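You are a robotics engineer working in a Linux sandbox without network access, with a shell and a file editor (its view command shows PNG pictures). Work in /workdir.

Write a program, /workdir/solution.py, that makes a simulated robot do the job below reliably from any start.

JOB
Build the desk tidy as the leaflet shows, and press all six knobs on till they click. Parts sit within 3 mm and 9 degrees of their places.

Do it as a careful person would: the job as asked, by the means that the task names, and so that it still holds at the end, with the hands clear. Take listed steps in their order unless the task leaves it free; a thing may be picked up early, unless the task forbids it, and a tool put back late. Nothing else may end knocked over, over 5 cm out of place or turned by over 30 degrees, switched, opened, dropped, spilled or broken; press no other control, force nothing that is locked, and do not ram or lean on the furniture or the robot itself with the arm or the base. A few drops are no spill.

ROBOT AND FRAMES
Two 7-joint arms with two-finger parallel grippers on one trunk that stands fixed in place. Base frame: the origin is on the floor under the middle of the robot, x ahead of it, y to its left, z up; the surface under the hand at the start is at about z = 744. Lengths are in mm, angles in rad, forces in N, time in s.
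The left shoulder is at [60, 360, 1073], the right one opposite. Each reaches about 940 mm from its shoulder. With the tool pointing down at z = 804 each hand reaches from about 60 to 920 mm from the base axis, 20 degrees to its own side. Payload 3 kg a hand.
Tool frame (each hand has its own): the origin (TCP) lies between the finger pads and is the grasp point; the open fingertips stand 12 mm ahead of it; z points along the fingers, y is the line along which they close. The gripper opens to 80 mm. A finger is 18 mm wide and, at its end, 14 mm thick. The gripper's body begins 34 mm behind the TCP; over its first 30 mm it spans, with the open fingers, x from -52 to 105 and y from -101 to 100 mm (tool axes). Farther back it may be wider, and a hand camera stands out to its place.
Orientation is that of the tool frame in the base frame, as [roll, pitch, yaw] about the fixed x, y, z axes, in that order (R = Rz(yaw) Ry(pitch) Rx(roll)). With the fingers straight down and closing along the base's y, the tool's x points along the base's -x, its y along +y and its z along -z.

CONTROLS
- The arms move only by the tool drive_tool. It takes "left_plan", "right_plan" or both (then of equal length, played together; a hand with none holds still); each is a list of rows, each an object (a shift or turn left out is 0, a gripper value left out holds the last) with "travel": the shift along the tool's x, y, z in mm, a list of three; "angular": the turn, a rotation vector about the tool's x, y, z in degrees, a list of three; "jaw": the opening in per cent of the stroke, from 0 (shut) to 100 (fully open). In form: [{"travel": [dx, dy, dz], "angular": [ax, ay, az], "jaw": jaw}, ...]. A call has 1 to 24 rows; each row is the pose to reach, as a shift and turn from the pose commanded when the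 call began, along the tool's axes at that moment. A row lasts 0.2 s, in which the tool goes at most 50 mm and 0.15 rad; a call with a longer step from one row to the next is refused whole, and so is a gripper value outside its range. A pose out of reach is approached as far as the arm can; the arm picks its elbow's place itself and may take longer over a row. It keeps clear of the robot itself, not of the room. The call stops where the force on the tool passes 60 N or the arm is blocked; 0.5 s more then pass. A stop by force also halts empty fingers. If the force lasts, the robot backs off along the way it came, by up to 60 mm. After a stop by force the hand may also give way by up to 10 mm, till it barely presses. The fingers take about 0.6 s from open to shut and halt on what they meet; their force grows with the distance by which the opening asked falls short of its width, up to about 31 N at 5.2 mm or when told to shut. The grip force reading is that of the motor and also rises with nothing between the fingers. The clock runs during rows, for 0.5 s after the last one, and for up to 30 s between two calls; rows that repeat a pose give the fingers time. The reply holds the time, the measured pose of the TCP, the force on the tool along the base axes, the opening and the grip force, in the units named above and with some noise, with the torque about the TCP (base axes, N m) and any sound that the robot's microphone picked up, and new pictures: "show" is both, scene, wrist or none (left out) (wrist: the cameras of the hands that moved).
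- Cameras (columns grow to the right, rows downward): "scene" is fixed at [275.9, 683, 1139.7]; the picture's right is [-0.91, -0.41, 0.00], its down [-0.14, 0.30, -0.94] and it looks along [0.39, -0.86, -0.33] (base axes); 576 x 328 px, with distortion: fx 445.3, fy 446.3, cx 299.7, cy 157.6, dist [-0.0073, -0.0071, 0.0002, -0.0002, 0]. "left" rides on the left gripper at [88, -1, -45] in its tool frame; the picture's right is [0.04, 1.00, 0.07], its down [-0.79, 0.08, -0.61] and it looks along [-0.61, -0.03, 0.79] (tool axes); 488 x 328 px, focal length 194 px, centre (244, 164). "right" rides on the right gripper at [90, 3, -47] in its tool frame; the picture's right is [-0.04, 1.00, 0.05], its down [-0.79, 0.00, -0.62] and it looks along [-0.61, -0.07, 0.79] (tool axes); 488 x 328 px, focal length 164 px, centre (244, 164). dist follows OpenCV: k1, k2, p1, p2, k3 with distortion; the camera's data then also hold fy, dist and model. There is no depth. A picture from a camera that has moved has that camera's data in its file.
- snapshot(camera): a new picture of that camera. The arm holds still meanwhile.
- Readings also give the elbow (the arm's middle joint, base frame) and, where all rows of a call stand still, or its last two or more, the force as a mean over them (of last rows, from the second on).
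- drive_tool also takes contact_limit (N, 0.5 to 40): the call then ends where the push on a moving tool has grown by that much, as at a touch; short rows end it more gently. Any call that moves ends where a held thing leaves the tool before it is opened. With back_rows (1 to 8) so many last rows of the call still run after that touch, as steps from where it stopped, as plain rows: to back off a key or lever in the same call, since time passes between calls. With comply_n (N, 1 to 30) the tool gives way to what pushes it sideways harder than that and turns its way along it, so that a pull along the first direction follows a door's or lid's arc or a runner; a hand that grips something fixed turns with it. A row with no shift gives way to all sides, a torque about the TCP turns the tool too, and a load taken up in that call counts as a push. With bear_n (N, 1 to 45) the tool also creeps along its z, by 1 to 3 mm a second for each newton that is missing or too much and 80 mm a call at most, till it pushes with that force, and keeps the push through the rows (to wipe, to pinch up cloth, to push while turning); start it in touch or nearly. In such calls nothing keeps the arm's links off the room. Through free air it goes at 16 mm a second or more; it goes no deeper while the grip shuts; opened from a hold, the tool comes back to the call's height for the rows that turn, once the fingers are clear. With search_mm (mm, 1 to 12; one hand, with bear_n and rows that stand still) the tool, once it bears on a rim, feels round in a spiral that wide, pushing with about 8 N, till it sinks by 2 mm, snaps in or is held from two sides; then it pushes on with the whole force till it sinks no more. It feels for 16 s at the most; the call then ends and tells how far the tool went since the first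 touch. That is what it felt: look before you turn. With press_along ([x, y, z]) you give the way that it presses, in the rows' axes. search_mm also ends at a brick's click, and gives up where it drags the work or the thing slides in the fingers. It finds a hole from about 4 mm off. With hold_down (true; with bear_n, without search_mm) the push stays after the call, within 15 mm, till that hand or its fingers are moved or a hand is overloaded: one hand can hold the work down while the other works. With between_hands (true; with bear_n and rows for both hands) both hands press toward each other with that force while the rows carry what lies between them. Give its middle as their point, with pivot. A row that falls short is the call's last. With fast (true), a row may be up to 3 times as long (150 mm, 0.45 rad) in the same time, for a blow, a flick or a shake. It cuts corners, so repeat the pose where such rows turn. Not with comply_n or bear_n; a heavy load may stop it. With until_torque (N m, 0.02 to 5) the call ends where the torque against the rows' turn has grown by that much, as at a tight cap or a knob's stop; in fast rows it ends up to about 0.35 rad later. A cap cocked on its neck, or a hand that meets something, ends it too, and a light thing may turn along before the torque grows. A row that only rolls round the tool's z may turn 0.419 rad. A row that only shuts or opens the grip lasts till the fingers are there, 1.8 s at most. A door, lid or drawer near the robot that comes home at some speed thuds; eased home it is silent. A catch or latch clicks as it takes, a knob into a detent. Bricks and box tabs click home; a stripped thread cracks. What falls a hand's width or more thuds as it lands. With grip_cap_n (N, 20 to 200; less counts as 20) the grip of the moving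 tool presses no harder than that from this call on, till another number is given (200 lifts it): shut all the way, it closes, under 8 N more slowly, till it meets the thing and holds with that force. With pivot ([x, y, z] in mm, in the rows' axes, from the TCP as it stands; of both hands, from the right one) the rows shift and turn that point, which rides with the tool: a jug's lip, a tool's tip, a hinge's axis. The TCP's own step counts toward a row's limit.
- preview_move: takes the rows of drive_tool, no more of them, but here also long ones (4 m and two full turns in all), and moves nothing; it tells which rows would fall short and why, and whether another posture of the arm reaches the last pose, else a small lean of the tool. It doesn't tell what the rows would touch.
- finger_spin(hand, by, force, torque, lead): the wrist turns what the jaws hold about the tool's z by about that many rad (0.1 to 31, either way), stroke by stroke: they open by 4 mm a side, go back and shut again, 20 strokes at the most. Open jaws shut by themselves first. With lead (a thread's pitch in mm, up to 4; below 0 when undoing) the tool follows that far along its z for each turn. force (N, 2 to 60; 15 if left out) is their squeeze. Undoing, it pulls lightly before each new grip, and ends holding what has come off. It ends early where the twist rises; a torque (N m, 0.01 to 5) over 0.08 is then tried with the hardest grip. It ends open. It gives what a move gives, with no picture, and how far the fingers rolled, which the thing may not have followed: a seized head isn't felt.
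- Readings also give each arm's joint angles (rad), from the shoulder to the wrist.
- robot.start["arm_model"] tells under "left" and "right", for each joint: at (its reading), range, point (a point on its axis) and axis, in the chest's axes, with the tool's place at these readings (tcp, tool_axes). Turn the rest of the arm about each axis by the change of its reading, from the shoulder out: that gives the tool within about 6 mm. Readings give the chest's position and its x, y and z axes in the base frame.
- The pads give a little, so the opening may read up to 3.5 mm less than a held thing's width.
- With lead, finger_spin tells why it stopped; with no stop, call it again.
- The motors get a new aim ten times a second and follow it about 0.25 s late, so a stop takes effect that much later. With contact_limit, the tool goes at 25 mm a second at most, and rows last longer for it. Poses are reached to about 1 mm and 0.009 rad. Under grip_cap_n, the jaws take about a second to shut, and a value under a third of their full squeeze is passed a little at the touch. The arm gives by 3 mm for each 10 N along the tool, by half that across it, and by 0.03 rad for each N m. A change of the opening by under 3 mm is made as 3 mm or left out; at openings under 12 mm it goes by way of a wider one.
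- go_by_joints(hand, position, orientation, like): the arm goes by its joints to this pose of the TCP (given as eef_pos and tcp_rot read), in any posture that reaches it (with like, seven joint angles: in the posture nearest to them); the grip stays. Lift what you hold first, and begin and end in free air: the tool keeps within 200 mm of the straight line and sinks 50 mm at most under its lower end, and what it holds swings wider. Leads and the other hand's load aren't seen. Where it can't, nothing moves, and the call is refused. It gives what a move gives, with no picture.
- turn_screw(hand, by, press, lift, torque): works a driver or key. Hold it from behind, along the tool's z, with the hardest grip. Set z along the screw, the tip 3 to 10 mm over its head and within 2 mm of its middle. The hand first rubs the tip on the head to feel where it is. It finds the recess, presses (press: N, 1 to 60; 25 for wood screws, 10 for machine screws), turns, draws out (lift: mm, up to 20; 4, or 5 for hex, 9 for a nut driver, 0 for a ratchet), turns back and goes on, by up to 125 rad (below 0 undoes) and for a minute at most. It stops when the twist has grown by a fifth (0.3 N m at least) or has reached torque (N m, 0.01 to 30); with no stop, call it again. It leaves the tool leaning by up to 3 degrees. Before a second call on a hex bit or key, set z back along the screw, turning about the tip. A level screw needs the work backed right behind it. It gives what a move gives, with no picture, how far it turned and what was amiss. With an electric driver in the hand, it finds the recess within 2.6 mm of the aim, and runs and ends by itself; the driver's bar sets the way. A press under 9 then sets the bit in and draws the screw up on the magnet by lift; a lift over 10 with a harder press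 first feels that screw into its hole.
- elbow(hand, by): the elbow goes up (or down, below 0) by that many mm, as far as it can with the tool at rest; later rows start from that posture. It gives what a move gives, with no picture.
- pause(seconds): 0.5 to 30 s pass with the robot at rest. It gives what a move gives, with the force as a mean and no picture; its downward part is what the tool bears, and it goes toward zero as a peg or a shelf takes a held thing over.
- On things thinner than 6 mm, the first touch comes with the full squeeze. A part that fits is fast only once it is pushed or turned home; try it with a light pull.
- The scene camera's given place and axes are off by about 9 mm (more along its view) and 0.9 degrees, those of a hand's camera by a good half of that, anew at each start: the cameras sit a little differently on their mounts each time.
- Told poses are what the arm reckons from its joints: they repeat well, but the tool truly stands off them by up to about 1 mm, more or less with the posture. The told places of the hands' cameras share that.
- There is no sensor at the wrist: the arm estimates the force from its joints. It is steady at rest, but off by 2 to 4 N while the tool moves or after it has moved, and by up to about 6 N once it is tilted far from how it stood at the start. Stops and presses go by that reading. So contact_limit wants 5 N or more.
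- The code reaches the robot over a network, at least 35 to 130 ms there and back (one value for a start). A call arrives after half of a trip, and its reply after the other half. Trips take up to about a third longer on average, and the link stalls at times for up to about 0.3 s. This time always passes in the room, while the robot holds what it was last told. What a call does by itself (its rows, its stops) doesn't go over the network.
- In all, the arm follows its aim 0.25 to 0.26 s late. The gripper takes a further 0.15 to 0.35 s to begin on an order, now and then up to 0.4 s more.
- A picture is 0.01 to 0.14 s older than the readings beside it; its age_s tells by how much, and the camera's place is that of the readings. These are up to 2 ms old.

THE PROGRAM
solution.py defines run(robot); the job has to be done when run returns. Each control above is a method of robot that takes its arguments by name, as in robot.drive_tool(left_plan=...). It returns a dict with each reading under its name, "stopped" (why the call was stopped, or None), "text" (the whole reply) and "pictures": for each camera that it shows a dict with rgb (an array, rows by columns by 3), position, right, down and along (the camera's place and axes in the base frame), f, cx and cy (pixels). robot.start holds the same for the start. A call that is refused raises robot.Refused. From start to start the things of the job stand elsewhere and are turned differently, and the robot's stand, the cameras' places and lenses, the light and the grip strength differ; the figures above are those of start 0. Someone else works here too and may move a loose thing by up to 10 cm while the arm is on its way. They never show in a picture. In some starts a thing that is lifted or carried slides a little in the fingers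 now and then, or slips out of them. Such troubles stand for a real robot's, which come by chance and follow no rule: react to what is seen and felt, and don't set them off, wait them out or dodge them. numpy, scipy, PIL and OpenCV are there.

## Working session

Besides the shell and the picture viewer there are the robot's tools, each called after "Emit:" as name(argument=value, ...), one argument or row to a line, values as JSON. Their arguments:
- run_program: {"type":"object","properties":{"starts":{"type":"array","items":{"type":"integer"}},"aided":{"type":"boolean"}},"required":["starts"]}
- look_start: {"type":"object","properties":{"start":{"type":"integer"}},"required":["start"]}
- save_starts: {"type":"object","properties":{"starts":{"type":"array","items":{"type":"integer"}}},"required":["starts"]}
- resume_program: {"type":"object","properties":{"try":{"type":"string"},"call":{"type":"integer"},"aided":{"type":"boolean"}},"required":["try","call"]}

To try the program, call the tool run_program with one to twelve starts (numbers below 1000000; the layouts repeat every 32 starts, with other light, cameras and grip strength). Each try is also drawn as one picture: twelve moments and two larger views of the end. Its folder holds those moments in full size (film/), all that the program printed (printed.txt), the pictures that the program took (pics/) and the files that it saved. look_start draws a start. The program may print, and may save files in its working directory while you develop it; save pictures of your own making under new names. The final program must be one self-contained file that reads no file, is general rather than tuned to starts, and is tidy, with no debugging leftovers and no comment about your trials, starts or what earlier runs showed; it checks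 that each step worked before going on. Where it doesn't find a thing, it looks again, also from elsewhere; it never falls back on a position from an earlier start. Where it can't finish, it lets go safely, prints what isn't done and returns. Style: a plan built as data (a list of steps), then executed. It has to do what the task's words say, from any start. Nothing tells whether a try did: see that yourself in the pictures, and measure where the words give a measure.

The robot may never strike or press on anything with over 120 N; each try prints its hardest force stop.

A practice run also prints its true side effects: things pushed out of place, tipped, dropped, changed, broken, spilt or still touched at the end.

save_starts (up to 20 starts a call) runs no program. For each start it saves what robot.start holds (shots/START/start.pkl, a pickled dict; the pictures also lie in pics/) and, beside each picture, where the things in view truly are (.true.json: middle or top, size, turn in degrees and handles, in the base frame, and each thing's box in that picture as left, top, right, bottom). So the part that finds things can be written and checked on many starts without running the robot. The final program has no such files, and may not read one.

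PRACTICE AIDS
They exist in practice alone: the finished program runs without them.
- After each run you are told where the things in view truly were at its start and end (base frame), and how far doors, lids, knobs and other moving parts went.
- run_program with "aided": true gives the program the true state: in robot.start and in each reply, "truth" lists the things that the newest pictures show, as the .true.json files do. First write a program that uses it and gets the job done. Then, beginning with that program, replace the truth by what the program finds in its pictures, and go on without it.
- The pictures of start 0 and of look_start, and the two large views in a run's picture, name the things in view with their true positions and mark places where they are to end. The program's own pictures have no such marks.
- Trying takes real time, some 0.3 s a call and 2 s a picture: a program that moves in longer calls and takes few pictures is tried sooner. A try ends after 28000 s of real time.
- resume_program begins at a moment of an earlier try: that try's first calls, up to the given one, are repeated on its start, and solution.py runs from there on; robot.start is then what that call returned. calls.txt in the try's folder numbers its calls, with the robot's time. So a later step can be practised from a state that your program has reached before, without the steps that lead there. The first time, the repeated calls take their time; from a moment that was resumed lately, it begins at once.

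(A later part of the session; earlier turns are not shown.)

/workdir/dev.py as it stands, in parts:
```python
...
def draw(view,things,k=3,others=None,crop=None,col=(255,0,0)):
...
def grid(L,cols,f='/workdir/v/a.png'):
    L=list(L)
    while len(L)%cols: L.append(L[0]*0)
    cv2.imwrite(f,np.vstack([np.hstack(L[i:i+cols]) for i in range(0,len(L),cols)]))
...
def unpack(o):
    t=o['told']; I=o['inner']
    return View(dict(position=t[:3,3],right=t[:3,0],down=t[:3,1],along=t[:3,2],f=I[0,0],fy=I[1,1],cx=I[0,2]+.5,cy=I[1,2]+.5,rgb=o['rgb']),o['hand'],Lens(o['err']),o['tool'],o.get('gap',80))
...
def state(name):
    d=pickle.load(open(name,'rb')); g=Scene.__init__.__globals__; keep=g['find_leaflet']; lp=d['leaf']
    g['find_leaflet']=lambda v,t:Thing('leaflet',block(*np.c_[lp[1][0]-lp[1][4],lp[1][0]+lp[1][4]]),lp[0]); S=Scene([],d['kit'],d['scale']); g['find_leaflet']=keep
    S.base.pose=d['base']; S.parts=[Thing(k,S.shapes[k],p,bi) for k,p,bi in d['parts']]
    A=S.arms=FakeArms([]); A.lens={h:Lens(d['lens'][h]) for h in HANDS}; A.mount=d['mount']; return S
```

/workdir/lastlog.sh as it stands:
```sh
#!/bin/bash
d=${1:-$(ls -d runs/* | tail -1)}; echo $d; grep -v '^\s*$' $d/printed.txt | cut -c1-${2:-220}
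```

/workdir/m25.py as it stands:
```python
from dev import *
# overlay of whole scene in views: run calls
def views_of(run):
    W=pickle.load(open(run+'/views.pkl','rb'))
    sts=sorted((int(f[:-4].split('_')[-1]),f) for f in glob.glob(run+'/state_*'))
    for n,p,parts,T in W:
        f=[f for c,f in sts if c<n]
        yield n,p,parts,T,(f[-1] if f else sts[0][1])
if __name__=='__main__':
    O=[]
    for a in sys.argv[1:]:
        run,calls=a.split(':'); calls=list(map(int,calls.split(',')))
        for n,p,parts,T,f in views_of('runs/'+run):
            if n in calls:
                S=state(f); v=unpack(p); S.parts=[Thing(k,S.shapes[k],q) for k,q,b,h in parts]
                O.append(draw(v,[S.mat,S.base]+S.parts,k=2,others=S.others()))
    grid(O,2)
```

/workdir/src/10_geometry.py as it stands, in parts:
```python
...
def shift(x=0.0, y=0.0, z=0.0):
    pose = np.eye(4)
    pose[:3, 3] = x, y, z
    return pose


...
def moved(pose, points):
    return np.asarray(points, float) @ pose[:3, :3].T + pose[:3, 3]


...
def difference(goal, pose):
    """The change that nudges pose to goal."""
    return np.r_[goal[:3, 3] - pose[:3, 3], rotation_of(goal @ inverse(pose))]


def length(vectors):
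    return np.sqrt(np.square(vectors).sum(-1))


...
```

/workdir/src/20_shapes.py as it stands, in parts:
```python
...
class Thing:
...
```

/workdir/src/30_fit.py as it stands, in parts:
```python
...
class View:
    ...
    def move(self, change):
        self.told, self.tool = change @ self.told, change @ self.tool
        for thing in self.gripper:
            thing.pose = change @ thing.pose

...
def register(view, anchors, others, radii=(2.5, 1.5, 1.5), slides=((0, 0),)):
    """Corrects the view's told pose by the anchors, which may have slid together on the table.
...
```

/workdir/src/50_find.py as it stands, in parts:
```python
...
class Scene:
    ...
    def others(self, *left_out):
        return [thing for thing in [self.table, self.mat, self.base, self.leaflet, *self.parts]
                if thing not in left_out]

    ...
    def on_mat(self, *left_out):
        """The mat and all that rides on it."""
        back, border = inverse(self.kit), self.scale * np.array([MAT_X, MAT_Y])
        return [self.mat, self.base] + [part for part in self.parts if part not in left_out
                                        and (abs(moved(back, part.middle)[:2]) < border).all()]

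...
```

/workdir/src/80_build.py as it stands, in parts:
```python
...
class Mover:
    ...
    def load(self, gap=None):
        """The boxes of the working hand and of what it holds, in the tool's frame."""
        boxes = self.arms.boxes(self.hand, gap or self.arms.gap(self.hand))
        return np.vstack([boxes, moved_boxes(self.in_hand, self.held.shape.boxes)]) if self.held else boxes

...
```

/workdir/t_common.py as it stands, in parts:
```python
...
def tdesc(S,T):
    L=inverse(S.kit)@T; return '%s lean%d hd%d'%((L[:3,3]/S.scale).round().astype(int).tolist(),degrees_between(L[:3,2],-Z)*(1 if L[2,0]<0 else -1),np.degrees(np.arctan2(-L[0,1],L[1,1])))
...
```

```bash
cd /workdir && cat t_show.py; cat > m26.py <<'E'
from m25 import *
# re-register stored views from their told poses
def told_views(run):
    L=[(n,o) for n,k,o in pickle.load(open(run+'/log.pkl','rb')) if 'left_eef_pos' in o]; last=None
    for n,p,parts,T,f in views_of(run):
        o=[o for c,o in L if c<=n]
        if not o: continue
        o=o[-1]; h=p['hand']; t=shift(*o[h+'_eef_pos']); t[:3,:3]=Rotation.from_euler('xyz',o[h+'_tcp_rot']).as_matrix()
        v=unpack(p); v.move(t@inverse(v.tool))
        if f!=last: S=state(f); last=f; S.fixed=[q for q in S.parts if q.built_in]
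        S.parts=S.fixed+[Thing(k,S.shapes[k],q) for k,q,b,hh in parts if min([length(q[:3,3]-x.position) for x in S.fixed]+[99])>9]
        S.held=[x for x in S.parts for k,q,b,hh in parts if hh and q is x.pose]
        yield n,v,S
if __name__=='__main__':
  for run in sys.argv[1:]:
    R={}
    for n,v,S in told_views('runs/'+run):
        t0=v.tool
        for name,anch in (('all',S.on_mat(*S.held)),('fixed',[S.mat,S.base]+S.fixed)):
            v.move(t0@inverse(v.tool)); sl,fit=register(v,anch,S.others())
            rel=difference(inverse(sl)@v.tool,t0)
            R.setdefault(name,[]).append([n,fit.agreement,fit.count,*rel[:3],*np.degrees(rel[3:])])
    print(run)
    for k,r in R.items():
        r=np.array(r); print(' ',k,'agr',np.percentile(r[:,1],[0,5,50]),'cnt',np.percentile(r[:,2],[0,5,50]),'sd',r[:,3:].std(0),'max',abs(r[:,3:]).max(0))
    for a,b in zip(*R.values()):
        if min(a[1],b[1])<.7 or max(abs(a[5]),abs(b[5]))>1.3: print('   ',np.array(a),np.array(b[1:]))
E
time python m26.py 018_start128 018_start130 018_start155 017_start129 017_start138 017_start147 2>&1 | cut -c1-200 | head -90
```

```text
def run(robot):
    b=Builder(robot); b.survey(); S=b.scene; A=b.arms; shots=[]
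    for kind in ('purple','teal','yellow','pink','post','knob'):
        st=[s for s in PLAN if s.kind==kind][0]
        part=min((p for p in S.parts if p.kind==kind and abs(p.pose[2,2])>.99),key=lambda p:p.position[0]); home=part.pose.copy()
        here=Station(as_gripped(part),drops=(0,1.5)); o=b.planner.options(part,here)
        tr=b.planner.cheapest(part,[here,here],[o,o]); b.pick(tr); h=b.hand; back=A.aim[h].copy()
        print(kind,h,'gap',A.gap(h),tr.grip.width,A.reading[h+'_grasp_force'],'miss',d6(tr.take,A.pose(h)))
        b.travel(shift(430,40*SIDE[h],1010)@DOWN); before=b.in_hand; v=b.observe(); f=b.check_hold(v); print('  hold',f.agreement,f.count,d6(b.in_hand,before),f.spread); shots.append((kind,pack(v),part.pose))
        g=OTHER[h]
        A.drive(g,sweep(g,A.aim[g],shift(430,150*SIDE[g],1010)@turn(Z,-90*SIDE[g])@turn(Y,-30)@DOWN),gap=80,settle=2)
        shots.append((kind,pack(A.look(g)),part.pose))
        A.drive(g,[shift(430,30*SIDE[g],930)@turn(Z,-90*SIDE[g])@turn(Y,-55)@DOWN@shift(z=-110),shift(430,70*SIDE[g],960)@turn(Z,-90*SIDE[g])@turn(Y,-55)@DOWN],settle=2) if 0 else None
        A.drive(g,sweep(g,A.aim[g],REST[g]),settle=0)
        b.travel(shift(z=25)@back)
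        for z in (22,20,18,16):
            r=b.steer(shift(z=z)@back@b.in_hand,None); print('  steer',r,d6(shift(z=z)@back,A.pose(h)),A.force(h))
        print('  down',b.drive([shift(z=-17)@A.aim[h]],step=3,contact_limit=8),d6(back,A.pose(h)),A.force(h))
        A.set_gap(h,tr.grip.width+12); b.held=None; part.pose=home
    b.travel(REST[b.hand]); print(A.reading['text'])
    pickle.dump((shots,S.scale),open('shots.pkl','wb')); save_state(b,'state.pkl'); print(' '*2500)
018_start128
  all agr [0.64 0.7  0.9 ] cnt [ 45.  313.8 448. ] sd [0.21 0.42 0.36 0.07 0.08 0.1 ] max [0.5  0.91 0.92 0.2  0.27 0.32]
  fixed agr [0.81 0.86 0.96] cnt [ 45. 102. 263.] sd [0.55 0.39 0.21 0.05 0.05 0.08] max [1.3  0.98 0.82 0.13 0.18 0.26]
    [109.     0.69 658.    -0.29   0.35   0.36  -0.12   0.07   0.28] [  0.99 341.    -1.21   0.07   0.26  -0.05  -0.04  -0.01]
    [271.     0.64 508.     0.14  -0.22  -0.92   0.13  -0.27  -0.07] [  0.89 201.    -0.4   -0.21  -0.11  -0.01  -0.02   0.12]
    [307.     0.64 447.    -0.22  -0.56   0.2   -0.07  -0.02   0.05] [  0.93 198.    -0.64  -0.55   0.07  -0.07  -0.09   0.08]
018_start130
  all agr [0.42 0.49 0.78] cnt [ 45.  138.8 627. ] sd [0.97 0.72 0.81 0.13 0.18 0.14] max [2.91 1.81 2.04 0.36 0.41 0.42]
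  fixed agr [0.45 0.54 0.9 ] cnt [ 39.   67.6 390. ] sd [1.07 0.93 0.4  0.07 0.12 0.13] max [2.85 2.37 1.13 0.2  0.36 0.45]
    [191.     0.68 715.     0.51  -0.06  -0.42  -0.2    0.15  -0.25] [  0.95 506.    -0.26  -1.48   0.03  -0.07   0.1   -0.22]
    [223.     0.69 458.    -0.37  -1.72   0.19   0.04  -0.1    0.2 ] [  0.88 327.    -0.38  -2.14  -0.06   0.08  -0.13   0.28]
    [ 233.      0.61 1218.      1.35    0.42    0.24   -0.15    0.11   -0.09] [  0.73 869.     1.73   0.25   0.25  -0.12   0.15  -0.01]
    [ 245.      0.66 1243.      1.13    0.3     0.52   -0.19    0.05   -0.2 ] [  0.76 798.     1.64   0.09   0.43  -0.15   0.17  -0.04]
    [249.     0.73 832.    -0.65  -0.44   1.11  -0.03  -0.15   0.06] [  0.69 532.    -0.95  -0.29   0.88  -0.04  -0.19   0.01]
    [251.     0.79 563.    -0.34  -0.25   1.35  -0.08  -0.11   0.05] [  0.77 309.    -0.8   -0.25   0.79  -0.01  -0.18  -0.04]
    [ 276.      0.69 1257.     -0.56    0.06    0.41   -0.06    0.08   -0.14] [  0.81 861.    -1.35   0.67  -0.    -0.18  -0.05  -0.1 ]
    [303.     0.69 403.    -0.27   0.48   0.84  -0.18  -0.07   0.27] [  0.82 148.    -0.63  -1.01   0.92  -0.03  -0.09   0.08]
    [ 338.      0.69 1038.      0.23    0.2    -0.36   -0.22    0.07    0.1 ] [  0.68 860.     0.3    0.27  -0.28  -0.2    0.11   0.18]
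    [344.     0.69 347.    -0.19   0.05   0.11  -0.19   0.29   0.34] [  0.85 239.    -1.05  -2.26   0.12  -0.03   0.21  -0.05]
    [391.     0.54 245.    -0.83  -0.55  -0.81   0.01   0.38  -0.09] [  0.59 213.    -0.45  -1.9   -0.05   0.02   0.22   0.01]
    [406.     0.67 489.    -2.42  -0.82  -1.47   0.23  -0.1    0.04] [  0.91 382.    -2.28  -2.15   0.13   0.    -0.02  -0.05]
    [409.     0.51 247.    -1.02   0.32  -0.86   0.04   0.34  -0.05] [  0.59 214.    -0.99  -2.04  -0.26   0.08   0.2   -0.08]
    [421.     0.51 239.    -0.68  -0.51  -0.9    0.03   0.38  -0.07] [  0.55 206.    -0.43  -1.97  -0.     0.05   0.2   -0.04]
    [430.     0.73 500.    -2.23  -1.49  -1.39   0.26  -0.11  -0.  ] [  0.93 388.    -2.05  -1.87  -0.12  -0.01   0.01  -0.06]
    [433.     0.49 238.    -0.87  -0.09  -0.95   0.02   0.36  -0.04] [  0.63 205.    -1.06  -2.02  -0.26   0.07   0.19  -0.09]
    [445.     0.55 717.    -0.38   0.81  -1.32  -0.02   0.34   0.23] [  0.88 567.    -2.29  -1.95  -0.28  -0.01   0.07  -0.09]
    [447.     0.49 392.     0.03   0.25  -0.49  -0.11   0.34   0.35] [  0.54 304.    -1.14  -1.79  -0.04   0.02   0.16   0.01]
    [489.     0.78 622.    -2.78  -1.2   -1.77   0.36  -0.11  -0.05] [  0.96 498.    -2.18  -1.72  -0.26   0.02   0.03  -0.01]
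    [492.     0.54 318.    -0.75  -0.13  -1.05   0.01   0.39  -0.06] [  0.54 275.    -0.03  -1.65  -0.18   0.01   0.26   0.11]
    [504.     0.59 731.    -1.58   0.25  -1.47   0.11   0.19   0.08] [  0.89 614.    -2.4   -1.85  -0.21   0.01   0.07  -0.07]
    [506.     0.46 423.    -0.08   0.42  -0.56  -0.14   0.34   0.42] [  0.59 344.    -0.91  -1.1   -0.16  -0.01   0.14   0.36]
    [548.     0.75 634.    -2.8   -0.85  -2.04   0.34  -0.15  -0.02] [  0.95 510.    -2.19  -1.76  -0.5    0.03   0.02  -0.02]
    [551.     0.55 321.    -0.7   -0.09  -1.04   0.01   0.41  -0.08] [  0.55 279.     0.02  -1.68   0.01   0.01   0.24   0.1 ]
    [562.     0.54 735.    -1.02   0.7   -1.6    0.06   0.25   0.15] [  0.88 618.    -2.26  -2.03  -0.37   0.03   0.06  -0.08]
    [564.     0.45 412.    -0.1    0.33  -0.61  -0.11   0.38   0.33] [  0.56 333.    -1.5   -1.8    0.01   0.04   0.14   0.02]
    [569.     0.67 945.    -1.9   -1.41   0.33  -0.05   0.08  -0.04] [  0.9  902.    -2.85  -1.68   0.4   -0.02  -0.11  -0.16]
    [606.     0.76 629.    -2.91  -0.75  -1.7    0.34  -0.13  -0.01] [  0.96 509.    -2.36  -1.79  -0.17   0.03   0.04  -0.04]
    [609.     0.54 319.    -0.68   0.16  -1.21  -0.02   0.41  -0.02] [  0.5  279.    -0.74  -0.38  -1.13   0.01   0.36  -0.01]
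    [620.     0.59 723.    -1.44   0.16  -1.44   0.11   0.18   0.05] [  0.91 603.    -2.29  -2.04  -0.23   0.02   0.05  -0.09]
    [622.     0.42 450.    -0.08   0.43  -0.8   -0.15   0.37   0.37] [  0.45 374.    -0.35  -0.65  -0.62   0.02   0.14   0.45]
018_start155
  all agr [0.5  0.73 0.85] cnt [  9.  117.5 726. ] sd [0.33 0.44 0.3  0.09 0.1  0.1 ] max [1.13 1.38 0.85 0.25 0.27 0.33]
  fixed agr [0.52 0.73 0.9 ] cnt [  9.    78.65 525.  ] sd [0.63 0.65 0.32 0.09 0.09 0.13] max [2.54 2.61 0.91 0.25 0.32 0.52]
    [314.     0.66 710.    -0.31   0.34  -0.73  -0.06   0.14  -0.09] [  0.68 562.    -0.48   1.07  -0.67  -0.13   0.09  -0.13]
    [575.     0.5  101.    -0.47  -0.22   0.4   -0.08  -0.06   0.3 ] [ 0.52 61.    1.    0.67  0.28  0.09 -0.02 -0.2 ]
017_start129
  all agr [0.67 0.76 0.87] cnt [ 47.  93. 683.] sd [0.51 0.58 0.38 0.07 0.11 0.11] max [1.7  1.84 1.19 0.22 0.29 0.35]
  fixed agr [0.67 0.76 0.9 ] cnt [ 45.  54. 514.] sd [0.56 0.69 0.35 0.07 0.1  0.12] max [1.73 2.04 1.24 0.2  0.29 0.4 ]
    [457.     0.67  54.    -0.24   0.31   0.18   0.03  -0.02   0.06] [ 0.67 54.   -0.24  0.31  0.18  0.03 -0.02  0.06]
017_start138
  all agr [0.59 0.78 0.89] cnt [ 26.  106.4 694. ] sd [0.36 0.49 0.3  0.08 0.08 0.09] max [1.16 1.44 0.74 0.28 0.2  0.26]
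  fixed agr [0.58 0.81 0.94] cnt [ 26.  75. 491.] sd [0.51 0.54 0.25 0.08 0.06 0.1 ] max [1.33 1.33 0.73 0.29 0.21 0.32]
    [446.     0.59 430.     0.11   0.02  -0.31   0.22   0.04  -0.16] [  0.58 390.     0.23   0.02  -0.2    0.16  -0.03  -0.11]
017_start147
  all agr [0.64 0.71 0.86] cnt [ 21.   91.6 611. ] sd [0.4  0.45 0.45 0.08 0.11 0.09] max [1.42 1.8  1.34 0.39 0.38 0.28]
  fixed agr [0.7  0.77 0.91] cnt [ 21.  47. 467.] sd [0.49 0.53 0.43 0.07 0.1  0.1 ] max [1.42 1.8  1.34 0.16 0.36 0.29]
    [237.     0.65 513.     0.32   0.19   0.28  -0.06   0.12   0.24] [  0.84 415.    -1.31   0.35   0.41  -0.13  -0.02  -0.2 ]
    [385.     0.69 617.    -0.01  -0.16  -0.47   0.01   0.19  -0.06] [  0.73 567.     0.07  -0.1   -0.34   0.01   0.23   0.15]
    [420.     0.64 317.    -0.13   0.06  -0.    -0.01   0.11  -0.07] [  0.87 187.     0.37   0.06   0.25   0.12   0.26  -0.26]
    [543.     0.92 676.     0.1   -0.09  -1.34   0.07  -0.02  -0.12] [  0.92 676.     0.1   -0.09  -1.34   0.07  -0.02  -0.12]
    [606.     0.7  611.    -0.5   -0.21   0.39   0.01   0.26   0.01] [  0.7  611.    -0.5   -0.21   0.39   0.01   0.26   0.01]
real	0m44.728s
user	0m44.334s
sys	0m0.205s
```

```bash
cd /workdir && cat > m27.py <<'E'
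from m26 import *
O=[]
for a in sys.argv[1:]:
    run,calls=a.split(':'); calls=list(map(int,calls.split(',')))
    for n,v,S in told_views('runs/'+run):
        if n in calls:
            t0=v.tool
            for name,anch in (('tidy',[S.base]+S.fixed),('base',[S.base]),('mat',[S.mat])):
                v.move(t0@inverse(v.tool)); sl,fit=register(v,anch,S.others(),(4,3,2,1.5)); v.move(inverse(sl)); d=difference(v.tool,t0); d[3:]*=57.3
                print(n,name,'%.2f/%d'%(fit.agreement,fit.count),d)
            O.append(draw(v,[S.mat,S.base]+S.fixed,k=3,others=S.others()))
grid(O,1)
E
python m27.py 018_start130:391
```

```text
391 tidy 0.84/99 [-2.36 -1.45 -0.02 -0.02  0.02  0.08]
391 base 0.94/17 [-1.6  -1.14 -0.04 -0.02  0.03  0.  ]
391 mat 0.96/114 [-1.72 -1.98  0.07 -0.03  0.11  0.  ]
```

View /workdir/v/a.png

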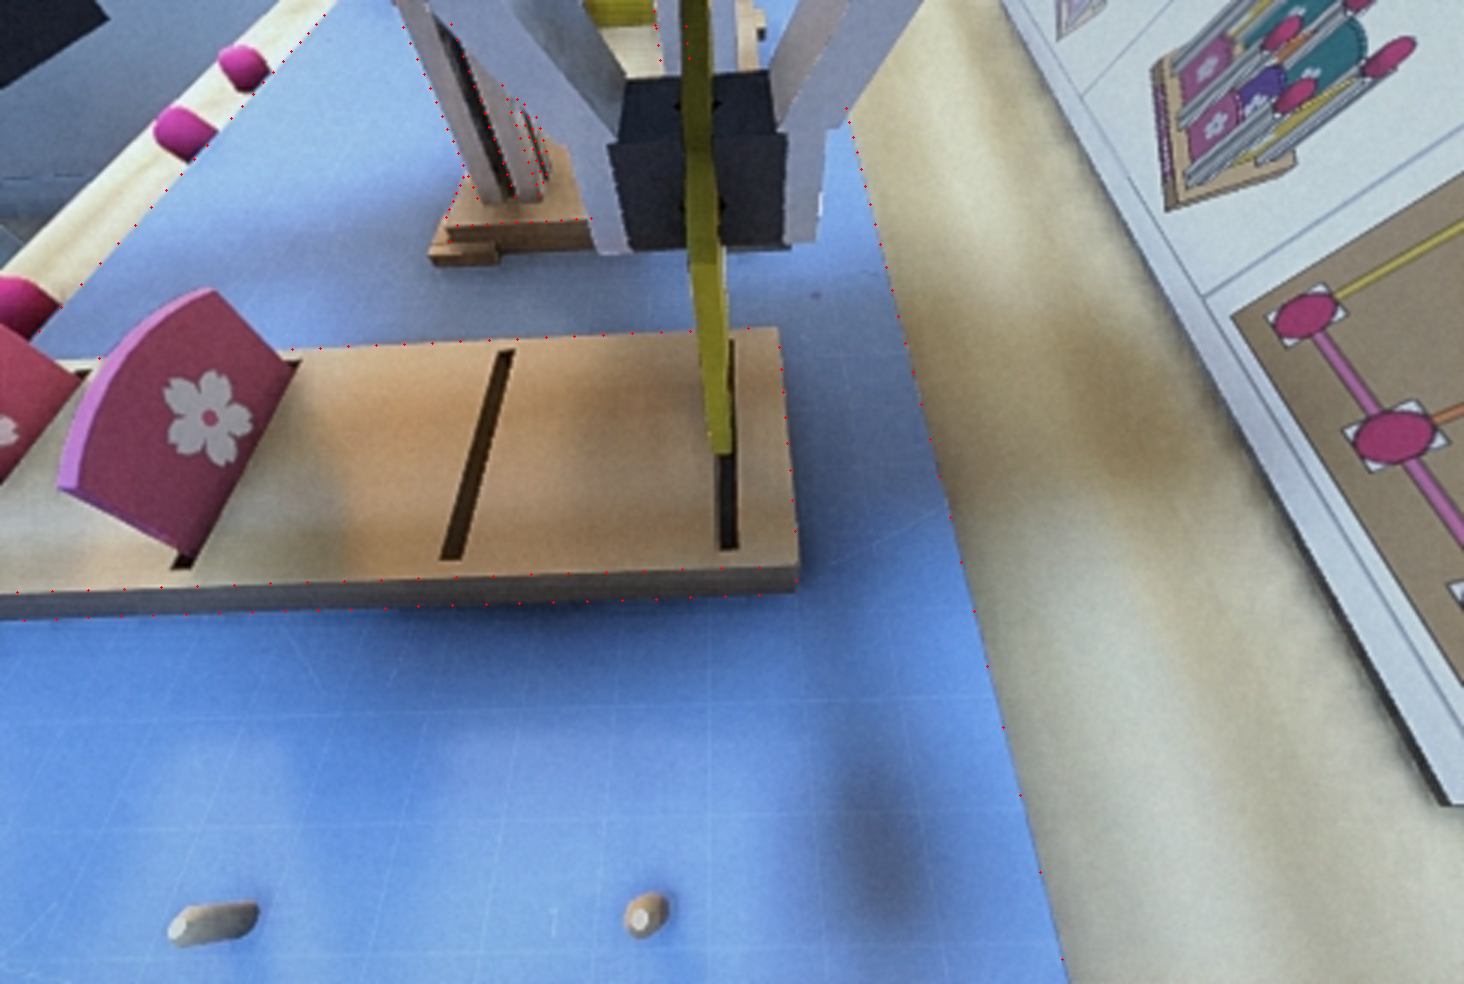

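```bash
cd /workdir && cat > m28.py <<'E'
from m26 import *
run=sys.argv[1]; a,b=map(int,sys.argv[2:4]); K0=None
for n,v,S in told_views('runs/'+run):
    if K0 is None: K0=S.kit; B0=S.base.pose
    if a<=n<=b:
        t0=v.tool; s='%d %s'%(n,v.hand[0])
        for name,anch in (('tidy',[S.base]+S.fixed),('mat',[S.mat])):
            v.move(t0@inverse(v.tool)); sl,fit=register(v,anch,S.others(),(5,4,3,2,1.5)); v.move(inverse(sl))
            K=t0@inverse(v.tool)@S.kit
            at=moved(inverse(K0),t0[:3,3])*(1,1,0)
            d=moved(K,at)-moved(K0,at)
            s+='  %s %.2f/%4d [%5.1f %5.1f %5.1f] %5.2f'%(name,fit.agreement,fit.count,*d,57.3*difference(K,K0)[5])
        print(s,tdesc(S,t0))
E
python m28.py 018_start130 0 392
```

```text
73 l  tidy 0.96/ 173 [ -0.7  -0.4  -0.0] -0.02  mat 0.98/ 217 [ -0.0  -0.6  -0.1] -0.03 [160, 32, 147] lean-10 hd-168
75 l  tidy 0.96/  49 [ -0.1  -0.4   0.1]  0.00  mat 0.92/  88 [  0.4  -0.6  -0.1]  0.00 [159, 31, 34] lean-10 hd-168
80 l  tidy 0.86/  14 [ -1.0  -0.1   0.1]  0.06  mat 0.99/ 125 [ -1.1   0.2  -0.1]  0.01 [-119, -71, 135] lean-10 hd-179
83 l  tidy 1.00/  26 [ -0.8  -0.3  -0.1]  0.01  mat 0.98/  52 [ -0.4   0.5  -0.5] -0.08 [-119, -70, 44] lean-10 hd-179
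96 l  tidy 0.00/   0 [  0.0  -0.0   0.0]  0.00  mat 1.00/  52 [  0.4  -0.3   0.0] -0.02 [164, 236, 146] lean0 hd52
98 l  tidy 0.00/   0 [  0.0   0.0   0.0] -0.00  mat 1.00/  45 [  0.5  -0.1  -0.3] -0.00 [164, 235, 84] lean0 hd52
103 l  tidy 0.98/ 205 [ -0.1  -0.3  -0.5]  0.05  mat 1.00/ 157 [ -0.0  -0.3  -0.4]  0.01 [83, -1, 186] lean0 hd0
113 l  tidy 0.95/ 207 [ -0.3  -1.0  -0.6]  0.02  mat 0.98/ 131 [ -0.2  -0.3  -0.5]  0.03 [83, -1, 145] lean0 hd0
117 r  tidy 0.97/ 302 [  0.3  -0.4  -0.3]  0.01  mat 0.98/ 214 [  0.1   0.4  -0.3] -0.00 [-119, -71, 148] lean19 hd0
119 r  tidy 0.92/ 154 [  0.2   0.1  -0.4] -0.05  mat 0.88/  81 [  0.0   0.5  -0.4]  0.03 [-117, -71, 39] lean19 hd0
125 r  tidy 0.95/ 227 [  0.3  -0.3  -0.3]  0.06  mat 0.99/ 138 [ -0.2   0.5   0.1]  0.02 [-86, -64, 187] lean-69 hd119
128 r  tidy 0.99/ 156 [  0.2  -0.0  -0.5] -0.04  mat 1.00/ 131 [  0.1   0.5  -0.3]  0.02 [-86, -64, 97] lean-69 hd119
140 l  tidy 0.91/ 314 [ -0.7  -1.0  -0.6] -0.02  mat 0.98/ 123 [ -0.9  -0.1  -0.2] -0.07 [-84, -69, 145] lean0 hd-60
142 l  tidy 0.87/ 217 [ -0.9  -1.0  -0.3] -0.02  mat 0.94/  83 [ -0.7  -0.6  -0.4] -0.09 [-85, -69, 94] lean0 hd-59
147 l  tidy 0.93/ 320 [ -0.5  -1.0  -0.1] -0.01  mat 1.00/ 152 [ -0.2  -0.4  -0.5]  0.04 [84, 70, 185] lean0 hd0
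167 l  tidy 0.93/ 352 [ -0.6  -1.4  -0.4]  0.01  mat 0.96/ 124 [ -0.1  -0.5  -0.3]  0.02 [85, 69, 145] lean0 hd0
171 r  tidy 0.88/ 251 [  0.1  -0.9  -0.1]  0.10  mat 0.97/ 176 [  0.2  -0.7   0.1]  0.04 [9, -343, 148] lean20 hd102
173 r  tidy 0.70/  95 [  0.2  -1.0  -0.1]  0.14  mat 0.94/ 126 [  0.3  -0.5  -0.2]  0.08 [9, -343, 85] lean20 hd103
180 r  tidy 0.98/ 420 [ -0.2  -0.4   0.1] -0.04  mat 1.00/  79 [  0.4   0.2   0.1]  0.01 [86, -69, 188] lean19 hd0
191 r  tidy 0.96/ 446 [ -0.1   0.3   0.1]  0.27  mat 1.00/  60 [  0.1   0.4   0.0]  0.04 [84, -69, 150] lean19 hd0
198 l  tidy 0.00/   0 [ -2.2  -0.6   0.0]  0.25  mat 0.96/  46 [ -1.0   0.1   0.8]  0.08 [55, 377, 145] lean0 hd48
201 l  tidy 0.00/   0 [ -2.2  -0.6   0.0]  0.25  mat 0.97/  39 [ -1.2   0.2   0.4]  0.00 [54, 377, 85] lean0 hd48
207 l  tidy 0.94/ 306 [ -0.6  -1.0  -0.7]  0.07  mat 1.00/ 200 [ -0.4  -0.3  -0.4]  0.01 [12, 1, 185] lean0 hd0
218 l  tidy 0.88/ 441 [ -0.7  -1.0  -0.7]  0.13  mat 0.99/ 171 [ -0.5  -0.2  -0.5]  0.01 [13, 0, 145] lean0 hd0
223 l  tidy 0.92/ 202 [ -1.3  -0.9  -0.4]  0.08  mat 0.97/ 125 [ -0.5   0.5   0.3] -0.00 [-163, 262, 148] lean-10 hd-45
225 l  tidy 1.00/  15 [ -1.3  -0.7  -0.4]  0.07  mat 0.96/  67 [ -0.8   0.3   0.1]  0.05 [-163, 261, 86] lean-10 hd-45
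233 l  tidy 0.78/ 604 [ -1.6  -1.0  -0.1]  0.16  mat 0.95/ 265 [ -0.8  -0.2  -0.2] -0.08 [16, -68, 187] lean-9 hd-179
245 l  tidy 0.80/ 574 [ -1.5  -0.9  -0.3]  0.15  mat 0.97/ 224 [ -0.5  -0.0  -0.2] -0.05 [14, -70, 148] lean-10 hd-179
249 l  tidy 0.67/ 383 [ -0.9  -3.4  -0.2]  0.36  mat 0.95/ 149 [ -1.3  -0.6  -0.3]  0.20 [-132, -307, 146] lean0 hd19
251 l  tidy 0.78/ 203 [ -0.8  -2.7  -0.4]  0.31  mat 0.97/ 106 [ -1.6  -0.3  -0.3]  0.08 [-131, -306, 94] lean0 hd19
256 l  tidy 0.85/ 581 [ -1.3  -1.4  -0.2]  0.17  mat 0.98/ 173 [ -0.6  -0.6  -0.4]  0.02 [16, 71, 184] lean0 hd0
276 l  tidy 0.87/ 711 [ -0.7  -1.5  -0.7]  0.23  mat 0.99/ 150 [ -0.6  -0.2  -0.5] -0.02 [17, 69, 146] lean0 hd0
281 l  tidy 0.75/ 335 [ -2.2  -1.6  -0.2]  0.30  mat 0.98/ 158 [ -0.4  -0.7  -0.4] -0.03 [-30, 187, 146] lean0 hd-89
283 l  tidy 0.81/ 240 [ -2.3  -1.2   0.1]  0.31  mat 0.99/ 144 [ -0.2  -0.7  -0.6] -0.02 [-30, 190, 98] lean0 hd-90
288 l  tidy 0.91/ 545 [ -1.3  -2.0   0.0]  0.16  mat 0.97/ 133 [ -0.3  -0.4   0.3] -0.10 [84, 35, 185] lean0 hd-90
298 l  tidy 0.86/ 673 [ -1.2  -1.4  -0.2]  0.25  mat 0.98/ 123 [ -0.1  -0.7  -0.3]  0.06 [85, 35, 148] lean0 hd-33
301 l  tidy 1.00/  26 [ -1.0  -1.2  -0.1]  0.11  mat 0.91/ 141 [ -0.9  -0.2  -0.3]  0.07 [31, -190, 147] lean0 hd-89
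303 l  tidy 1.00/  25 [ -0.6  -1.0  -0.1]  0.16  mat 0.95/ 123 [ -0.7  -0.1  -0.6]  0.08 [31, -188, 98] lean0 hd-90
308 l  tidy 0.88/ 599 [ -1.2  -1.5  -0.2]  0.19  mat 0.97/ 142 [ -0.3  -0.3   0.3] -0.02 [87, -34, 184] lean0 hd-90
318 l  tidy 0.92/ 564 [ -1.1  -1.3  -0.7]  0.21  mat 1.00/ 113 [ -0.6  -0.7  -0.4]  0.02 [85, -35, 147] lean0 hd-33
321 l  tidy 0.78/ 381 [ -1.6  -1.3   0.1]  0.22  mat 0.96/ 163 [ -0.0  -0.8  -0.1] -0.04 [31, 189, 146] lean0 hd-89
323 l  tidy 0.77/ 200 [ -1.5  -1.2  -0.1]  0.20  mat 0.96/ 140 [ -0.2  -0.8  -0.4]  0.03 [31, 189, 82] lean0 hd-89
328 l  tidy 0.88/ 745 [ -1.8  -1.6   0.0] -0.03  mat 0.97/ 232 [ -0.5  -0.6  -0.0] -0.03 [51, 69, 169] lean0 hd179
338 l  tidy 0.74/ 704 [ -1.8  -2.3  -0.9] -0.12  mat 0.88/ 156 [ -0.2  -0.4  -0.1]  0.03 [49, 69, 146] lean0 hd-122
342 r  tidy 0.92/ 274 [ -0.5   1.2  -0.0]  0.03  mat 0.99/ 157 [  0.5   0.5   0.0] -0.03 [89, -188, 146] lean0 hd90
344 r  tidy 0.93/ 131 [ -0.9   0.5  -0.4] -0.13  mat 0.98/ 108 [  0.5   0.5   0.0] -0.05 [91, -185, 82] lean0 hd90
350 r  tidy 0.90/ 714 [ -1.0  -0.5   0.0] -0.03  mat 1.00/ 136 [ -0.2   0.2   0.1] -0.03 [53, -66, 168] lean0 hd0
388 r  tidy 0.95/ 215 [  0.7   0.2   0.2]  0.12  mat 0.97/ 178 [ -0.1   0.0   0.1] -0.08 [91, -188, 166] lean0 hd89
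391 r  tidy 0.83/  99 [  0.4  -0.3   0.0] -0.19  mat 0.96/ 114 [ -0.0   0.3  -0.1] -0.10 [92, -187, 82] lean0 hd90
```

```bash
cd /workdir && cat > m28.py <<'E'
from m26 import *
for run in sys.argv[1:]:
  K0=None; R=[]
  for n,v,S in told_views('runs/'+run):
    if K0 is None: K0=S.kit; B0=S.base.pose
    t0=v.tool; r=[n,v.hand=='left']
    for name,anch in (('base',[S.base]),('mat',[S.mat]),('both',[S.mat,S.base])):
        v.move(t0@inverse(v.tool)); sl,fit=register(v,anch,S.others(),(5,4,3,2,1.5)); v.move(inverse(sl))
        K=t0@inverse(v.tool)@S.kit
        at=moved(inverse(K0),t0[:3,3])*(1,1,0)+(0,0,90)
        r+=[fit.agreement,fit.count,*(moved(K,at)-moved(K0,at))]
    R.append(r+[abs(at[0]-50)<60 and abs(at[1])<90])
  R=np.array(R,float); T=R[(R[:,-1]>0)&(R[:,3]>30)]
  print(run,'agr base',np.percentile(T[:,2],[0,10,50]),'mat',np.percentile(R[:,7],[0,10,50]),'both',np.percentile(R[:,12],[0,10,50]),'cnt',np.percentile(R[:,13],[0,10,50]))
  for part in np.array_split(T,4): d=part[:,4:7]-part[:,9:12]; print('   base-mat',d.mean(0),d.std(0),'both',part[:,14:17].mean(0),part[:,14:17].std(0))
  print(R[R[:,12]<.8][:,[0,1,2,3,7,8,12,13]])
E
python m28.py 018_start128 018_start130 018_start155 017_start129 017_start138 017_start147
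```

```text
018_start128 agr base [0.91 0.96 0.98] mat [0.93 0.97 0.99] both [0.91 0.95 0.98] cnt [ 45. 146. 202.]
   base-mat [ 0.29 -0.08 -0.14] [0.36 0.14 0.09] both [ 0.26  0.05 -0.34] [0.68 0.16 0.39]
   base-mat [ 0.38  0.17 -0.19] [0.07 0.2  0.16] both [-0.25  0.43 -0.09] [0.11 0.14 0.08]
   base-mat [-0.15  0.1  -0.13] [0.17 0.19 0.04] both [-0.57  0.48 -0.07] [0.1  0.19 0.14]
   base-mat [-0.47 -0.28 -0.16] [0.21 0.08 0.06] both [-0.91  0.25  0.01] [0.13 0.08 0.1 ]
[]
018_start130 agr base [0.86 0.92 0.96] mat [0.88 0.95 0.98] both [0.75 0.89 0.96] cnt [ 39. 132. 196.]
   base-mat [-0.31 -0.5   0.03] [0.22 0.2  0.17] both [-0.34 -0.59 -0.18] [0.24 0.41 0.19]
   base-mat [-0.53 -0.8   0.17] [0.26 0.11 0.14] both [-0.92 -0.76 -0.31] [0.26 0.25 0.1 ]
   base-mat [-0.67 -0.69 -0.09] [0.15 0.22 0.25] both [-0.87 -0.8   0.1 ] [0.18 0.29 0.27]
   base-mat [-1.35 -0.33  0.04] [0.18 0.13 0.2 ] both [-1.52 -0.12  0.22] [0.36 0.34 0.17]
[[303.     1.     1.    25.     0.95 123.     0.75 148.  ]]
018_start155 agr base [0.8  0.93 0.97] mat [0.8  0.95 0.99] both [0.8  0.93 0.98] cnt [  9.   91.9 186.5]
   base-mat [ 0.1  -0.39 -0.12] [0.2  0.12 0.19] both [-0.08 -0.57  0.09] [0.19 0.29 0.24]
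   base-mat [-0.31 -0.41 -0.07] [0.22 0.1  0.12] both [-0.42 -0.34  0.02] [0.29 0.37 0.26]
   base-mat [-0.32 -0.31  0.04] [0.13 0.28 0.21] both [-0.38 -0.29 -0.04] [0.18 0.37 0.25]
   base-mat [ 0.32  0.02 -0.05] [0.36 0.38 0.16] both [ 0.38 -0.15  0.17] [0.24 0.36 0.19]
[[482.    0.    0.    0.    0.8  78.    0.8  78. ]]
017_start129 agr base [0.91 0.92 0.96] mat [0.94 0.96 0.99] both [0.93 0.95 0.98] cnt [ 45.  64. 178.]
   base-mat [-0.27 -0.12  0.  ] [0.19 0.14 0.14] both [-0.22 -0.02 -0.03] [0.34 0.13 0.15]
   base-mat [-0.28 -0.19 -0.23] [0.19 0.23 0.13] both [-0.72  0.05 -0.08] [0.38 0.21 0.36]
   base-mat [-0.05  0.09  0.01] [0.16 0.77 0.19] both [-1.76 -0.28 -0.  ] [0.67 0.34 0.22]
   base-mat [-0.22 -0.57 -0.02] [0.38 0.22 0.16] both [-2.57 -0.29  0.04] [0.37 0.09 0.21]
[]
017_start138 agr base [0.91 0.96 0.98] mat [0.92 0.96 0.98] both [0.92 0.95 0.97] cnt [ 26.   89.8 179. ]
   base-mat [ 0.3   0.22 -0.24] [0.41 0.35 0.06] both [0.29 0.22 0.04] [0.35 0.29 0.08]
   base-mat [ 0.19  0.35 -0.02] [0.2  0.09 0.1 ] both [-0.03  0.43 -0.16] [0.25 0.18 0.21]
   base-mat [0.09 0.56 0.07] [0.17 0.23 0.19] both [ 0.08  0.25 -0.18] [0.13 0.2  0.16]
   base-mat [0.25 0.11 0.03] [0.17 0.21 0.15] both [ 0.26  0.08 -0.03] [0.16 0.22 0.19]
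[]
017_start147 agr base [0.85 0.9  0.97] mat [0.83 0.94 0.98] both [0.87 0.92 0.97] cnt [ 21.   72.2 174. ]
   base-mat [-0.01 -0.11 -0.06] [0.25 0.51 0.19] both [-0.   -0.1  -0.06] [0.31 0.5  0.24]
   base-mat [-0.08 -0.45 -0.08] [0.19 0.33 0.22] both [-0.27 -0.32  0.02] [0.38 0.21 0.29]
   base-mat [-0.46 -0.21 -0.04] [0.16 0.16 0.24] both [-0.62 -0.31 -0.03] [0.24 0.28 0.22]
   base-mat [-0.36  0.26 -0.08] [0.17 0.28 0.18] both [-0.83 -0.09  0.22] [0.18 0.16 0.1 ]
[]
```

```bash
cd /workdir
./lastlog.sh runs/018_start141 170 | grep -v -E 'steer|refit post 0.[89]|contact"' | head -40; echo; ./lastlog.sh runs/017_start141 170 | grep -v -E 'steer|refit post 0.[89]|contact"' | grep -E 'STEP|pick|left the|:|hold' | head -20
```

```text
runs/018_start141
 searched post missing 0 []
 searched teal missing 0 []
 searched yellow missing 0 []
 searched purple missing 0 []
 searched orange missing 0 []
 searched pink missing 0 []
 searched knob missing 0 []
scale 0.9461724086851874 kit [609.88  37.77 759.01] {}
STEP 0 back middle post call 68
 pick left 11.5 [180, 240, 8] lean-30 hd172 -> [85, 5, 98] lean60 hd-90  t=97
  #73 refit post 1.00/92 [-0.22 -0.28  0.01 -0.13]
  #81 hold 0.98/66 [-0.29 -0.05  0.9  -0.05 -0.26  0.22]
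  lower 8.8 67.2 [ 0.17  0.43 75.82] [-4.1  1.   1.8]
  lower -0.2 67.2 [-0.21  0.23 66.82] [-2.5 -2.6  1.6]
  lower 0.3 9.0 [-0.09  0.07  9.22] [-2.2 -1.3  1.3]
  #96 refit post 1.00/34 [ 0.23  0.09 -0.21 -0.11]
STEP 1 back left post call 96
 pick left 1.6 [-127, -185, 72] lean0 hd5 -> [85, 70, 84] lean0 hd0  t=164
 untwist [-0.201, 0.499, 0.572] [0.157, 0.442, 0.147]
  #108 hold 0.93/94 [-0.41 -0.11 -0.02  0.12  0.04 -0.05]
  lower 8.7 67.2 [-0.96 -0.07 75.68] [1.4 1.3 0.5]
  lower 8.8 67.2 [-0.96 -0.07 75.78] [-0.8  1.9 -0.3]
  lower -0.6 67.2 [ 0.52 -0.49 66.38] [-1.  2. -2.]
  lower 1.2 -1.0 [ 1.2  -0.45  0.1 ] [-0.4  1.9  3.6]
STEP 2 back right post call 128
 pick right 1.6 [77, -348, 62] lean0 hd47 -> [85, -70, 84] lean0 hd0  t=208
  #142 hold 0.98/94 [-0.76 -0.13  0.28 -0.09 -0.03 -0.02]
  lower 0.3 67.2 [ 0.63 -0.41 67.42] [ 0.7 -1.7  0.1]
  lower 0.5 -1.0 [ 0.02 -0.29 -0.57] [-0.4 -0.6  1.7]
STEP 3 front middle post call 155
 pick right 1.6 [-170, 140, 62] lean0 hd4 -> [15, 0, 84] lean0 hd0  t=248
  #171 hold 0.99/84 [-0.68  0.06  0.41 -0.3   0.34  0.1 ]
  lower -0.2 67.2 [ 0.22 -0.92 66.88] [ 0.6 -1.5  0. ]
  lower 1.2 -1.0 [-0.11 -0.78  0.1 ] [-0.2 -2.1  3.3]
STEP 4 front right post call 184
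 pick left 1.6 [-126, -243, 72] lean0 hd149 -> [15, -70, 84] lean0 hd0  t=286
  #199 hold 0.87/86 [-0.36 -0.34  0.41  0.59 -0.16 -0.07]
  lower 7.9 67.2 [ 0.74 -0.4  75.01] [-1.   0.1 -1.9]
  lower -0.1 67.2 [-1.13  0.06 67.01] [ 0.1  1.8 -0.5]

STEP 0 back middle post call 68
 pick left 11.6 [180, 240, 8] lean-30 hd172 -> [85, 5, 98] lean60 hd-90  t=96
  #81 hold 0.55/66 [-1.1  -0.26  1.54  0.   -0.49 -0.09]
back middle post: it jams on its way down
  #91 hold 0.71/66 [-1.41  0.03  1.31 -0.03 -0.54  0.15]
  #95 hold 0.82/66 [-0.82  0.25  0.87 -0.02 -0.49  0.06]
 pick left 11.5 [180, 240, 8] lean-29 hd172 -> [85, 5, 98] lean60 hd-90  t=181
  #113 hold 0.97/66 [-0.37 -0.25  0.54  0.1  -0.26 -0.43]
STEP 1 back left post call 128
 pick left 1.6 [-127, -185, 72] lean0 hd5 -> [85, 70, 84] lean0 hd0  t=221
  #140 hold 0.90/90 [-0.42 -0.08 -0.1   0.42 -0.05 -0.03]
STEP 2 back right post call 170
 pick right 1.6 [79, -348, 62] lean0 hd47 -> [85, -70, 84] lean0 hd0  t=278
  #181 hold 0.93/94 [-0.66 -0.32  0.07  0.38  0.02 -0.17]
STEP 3 front middle post call 191
 pick right 1.6 [-167, 140, 62] lean0 hd3 -> [15, 0, 84] lean0 hd0  t=310
  #201 hold 0.98/84 [-0.89  0.19  0.85 -0.18  0.01  0.09]
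STEP 4 front right post call 211
 pick left 1.6 [-126, -243, 72] lean0 hd149 -> [15, -70, 84] lean0 hd0  t=338
  #224 hold 0.99/84 [-0.7  -0.05  0.24 -0.01  0.1   0.04]
```

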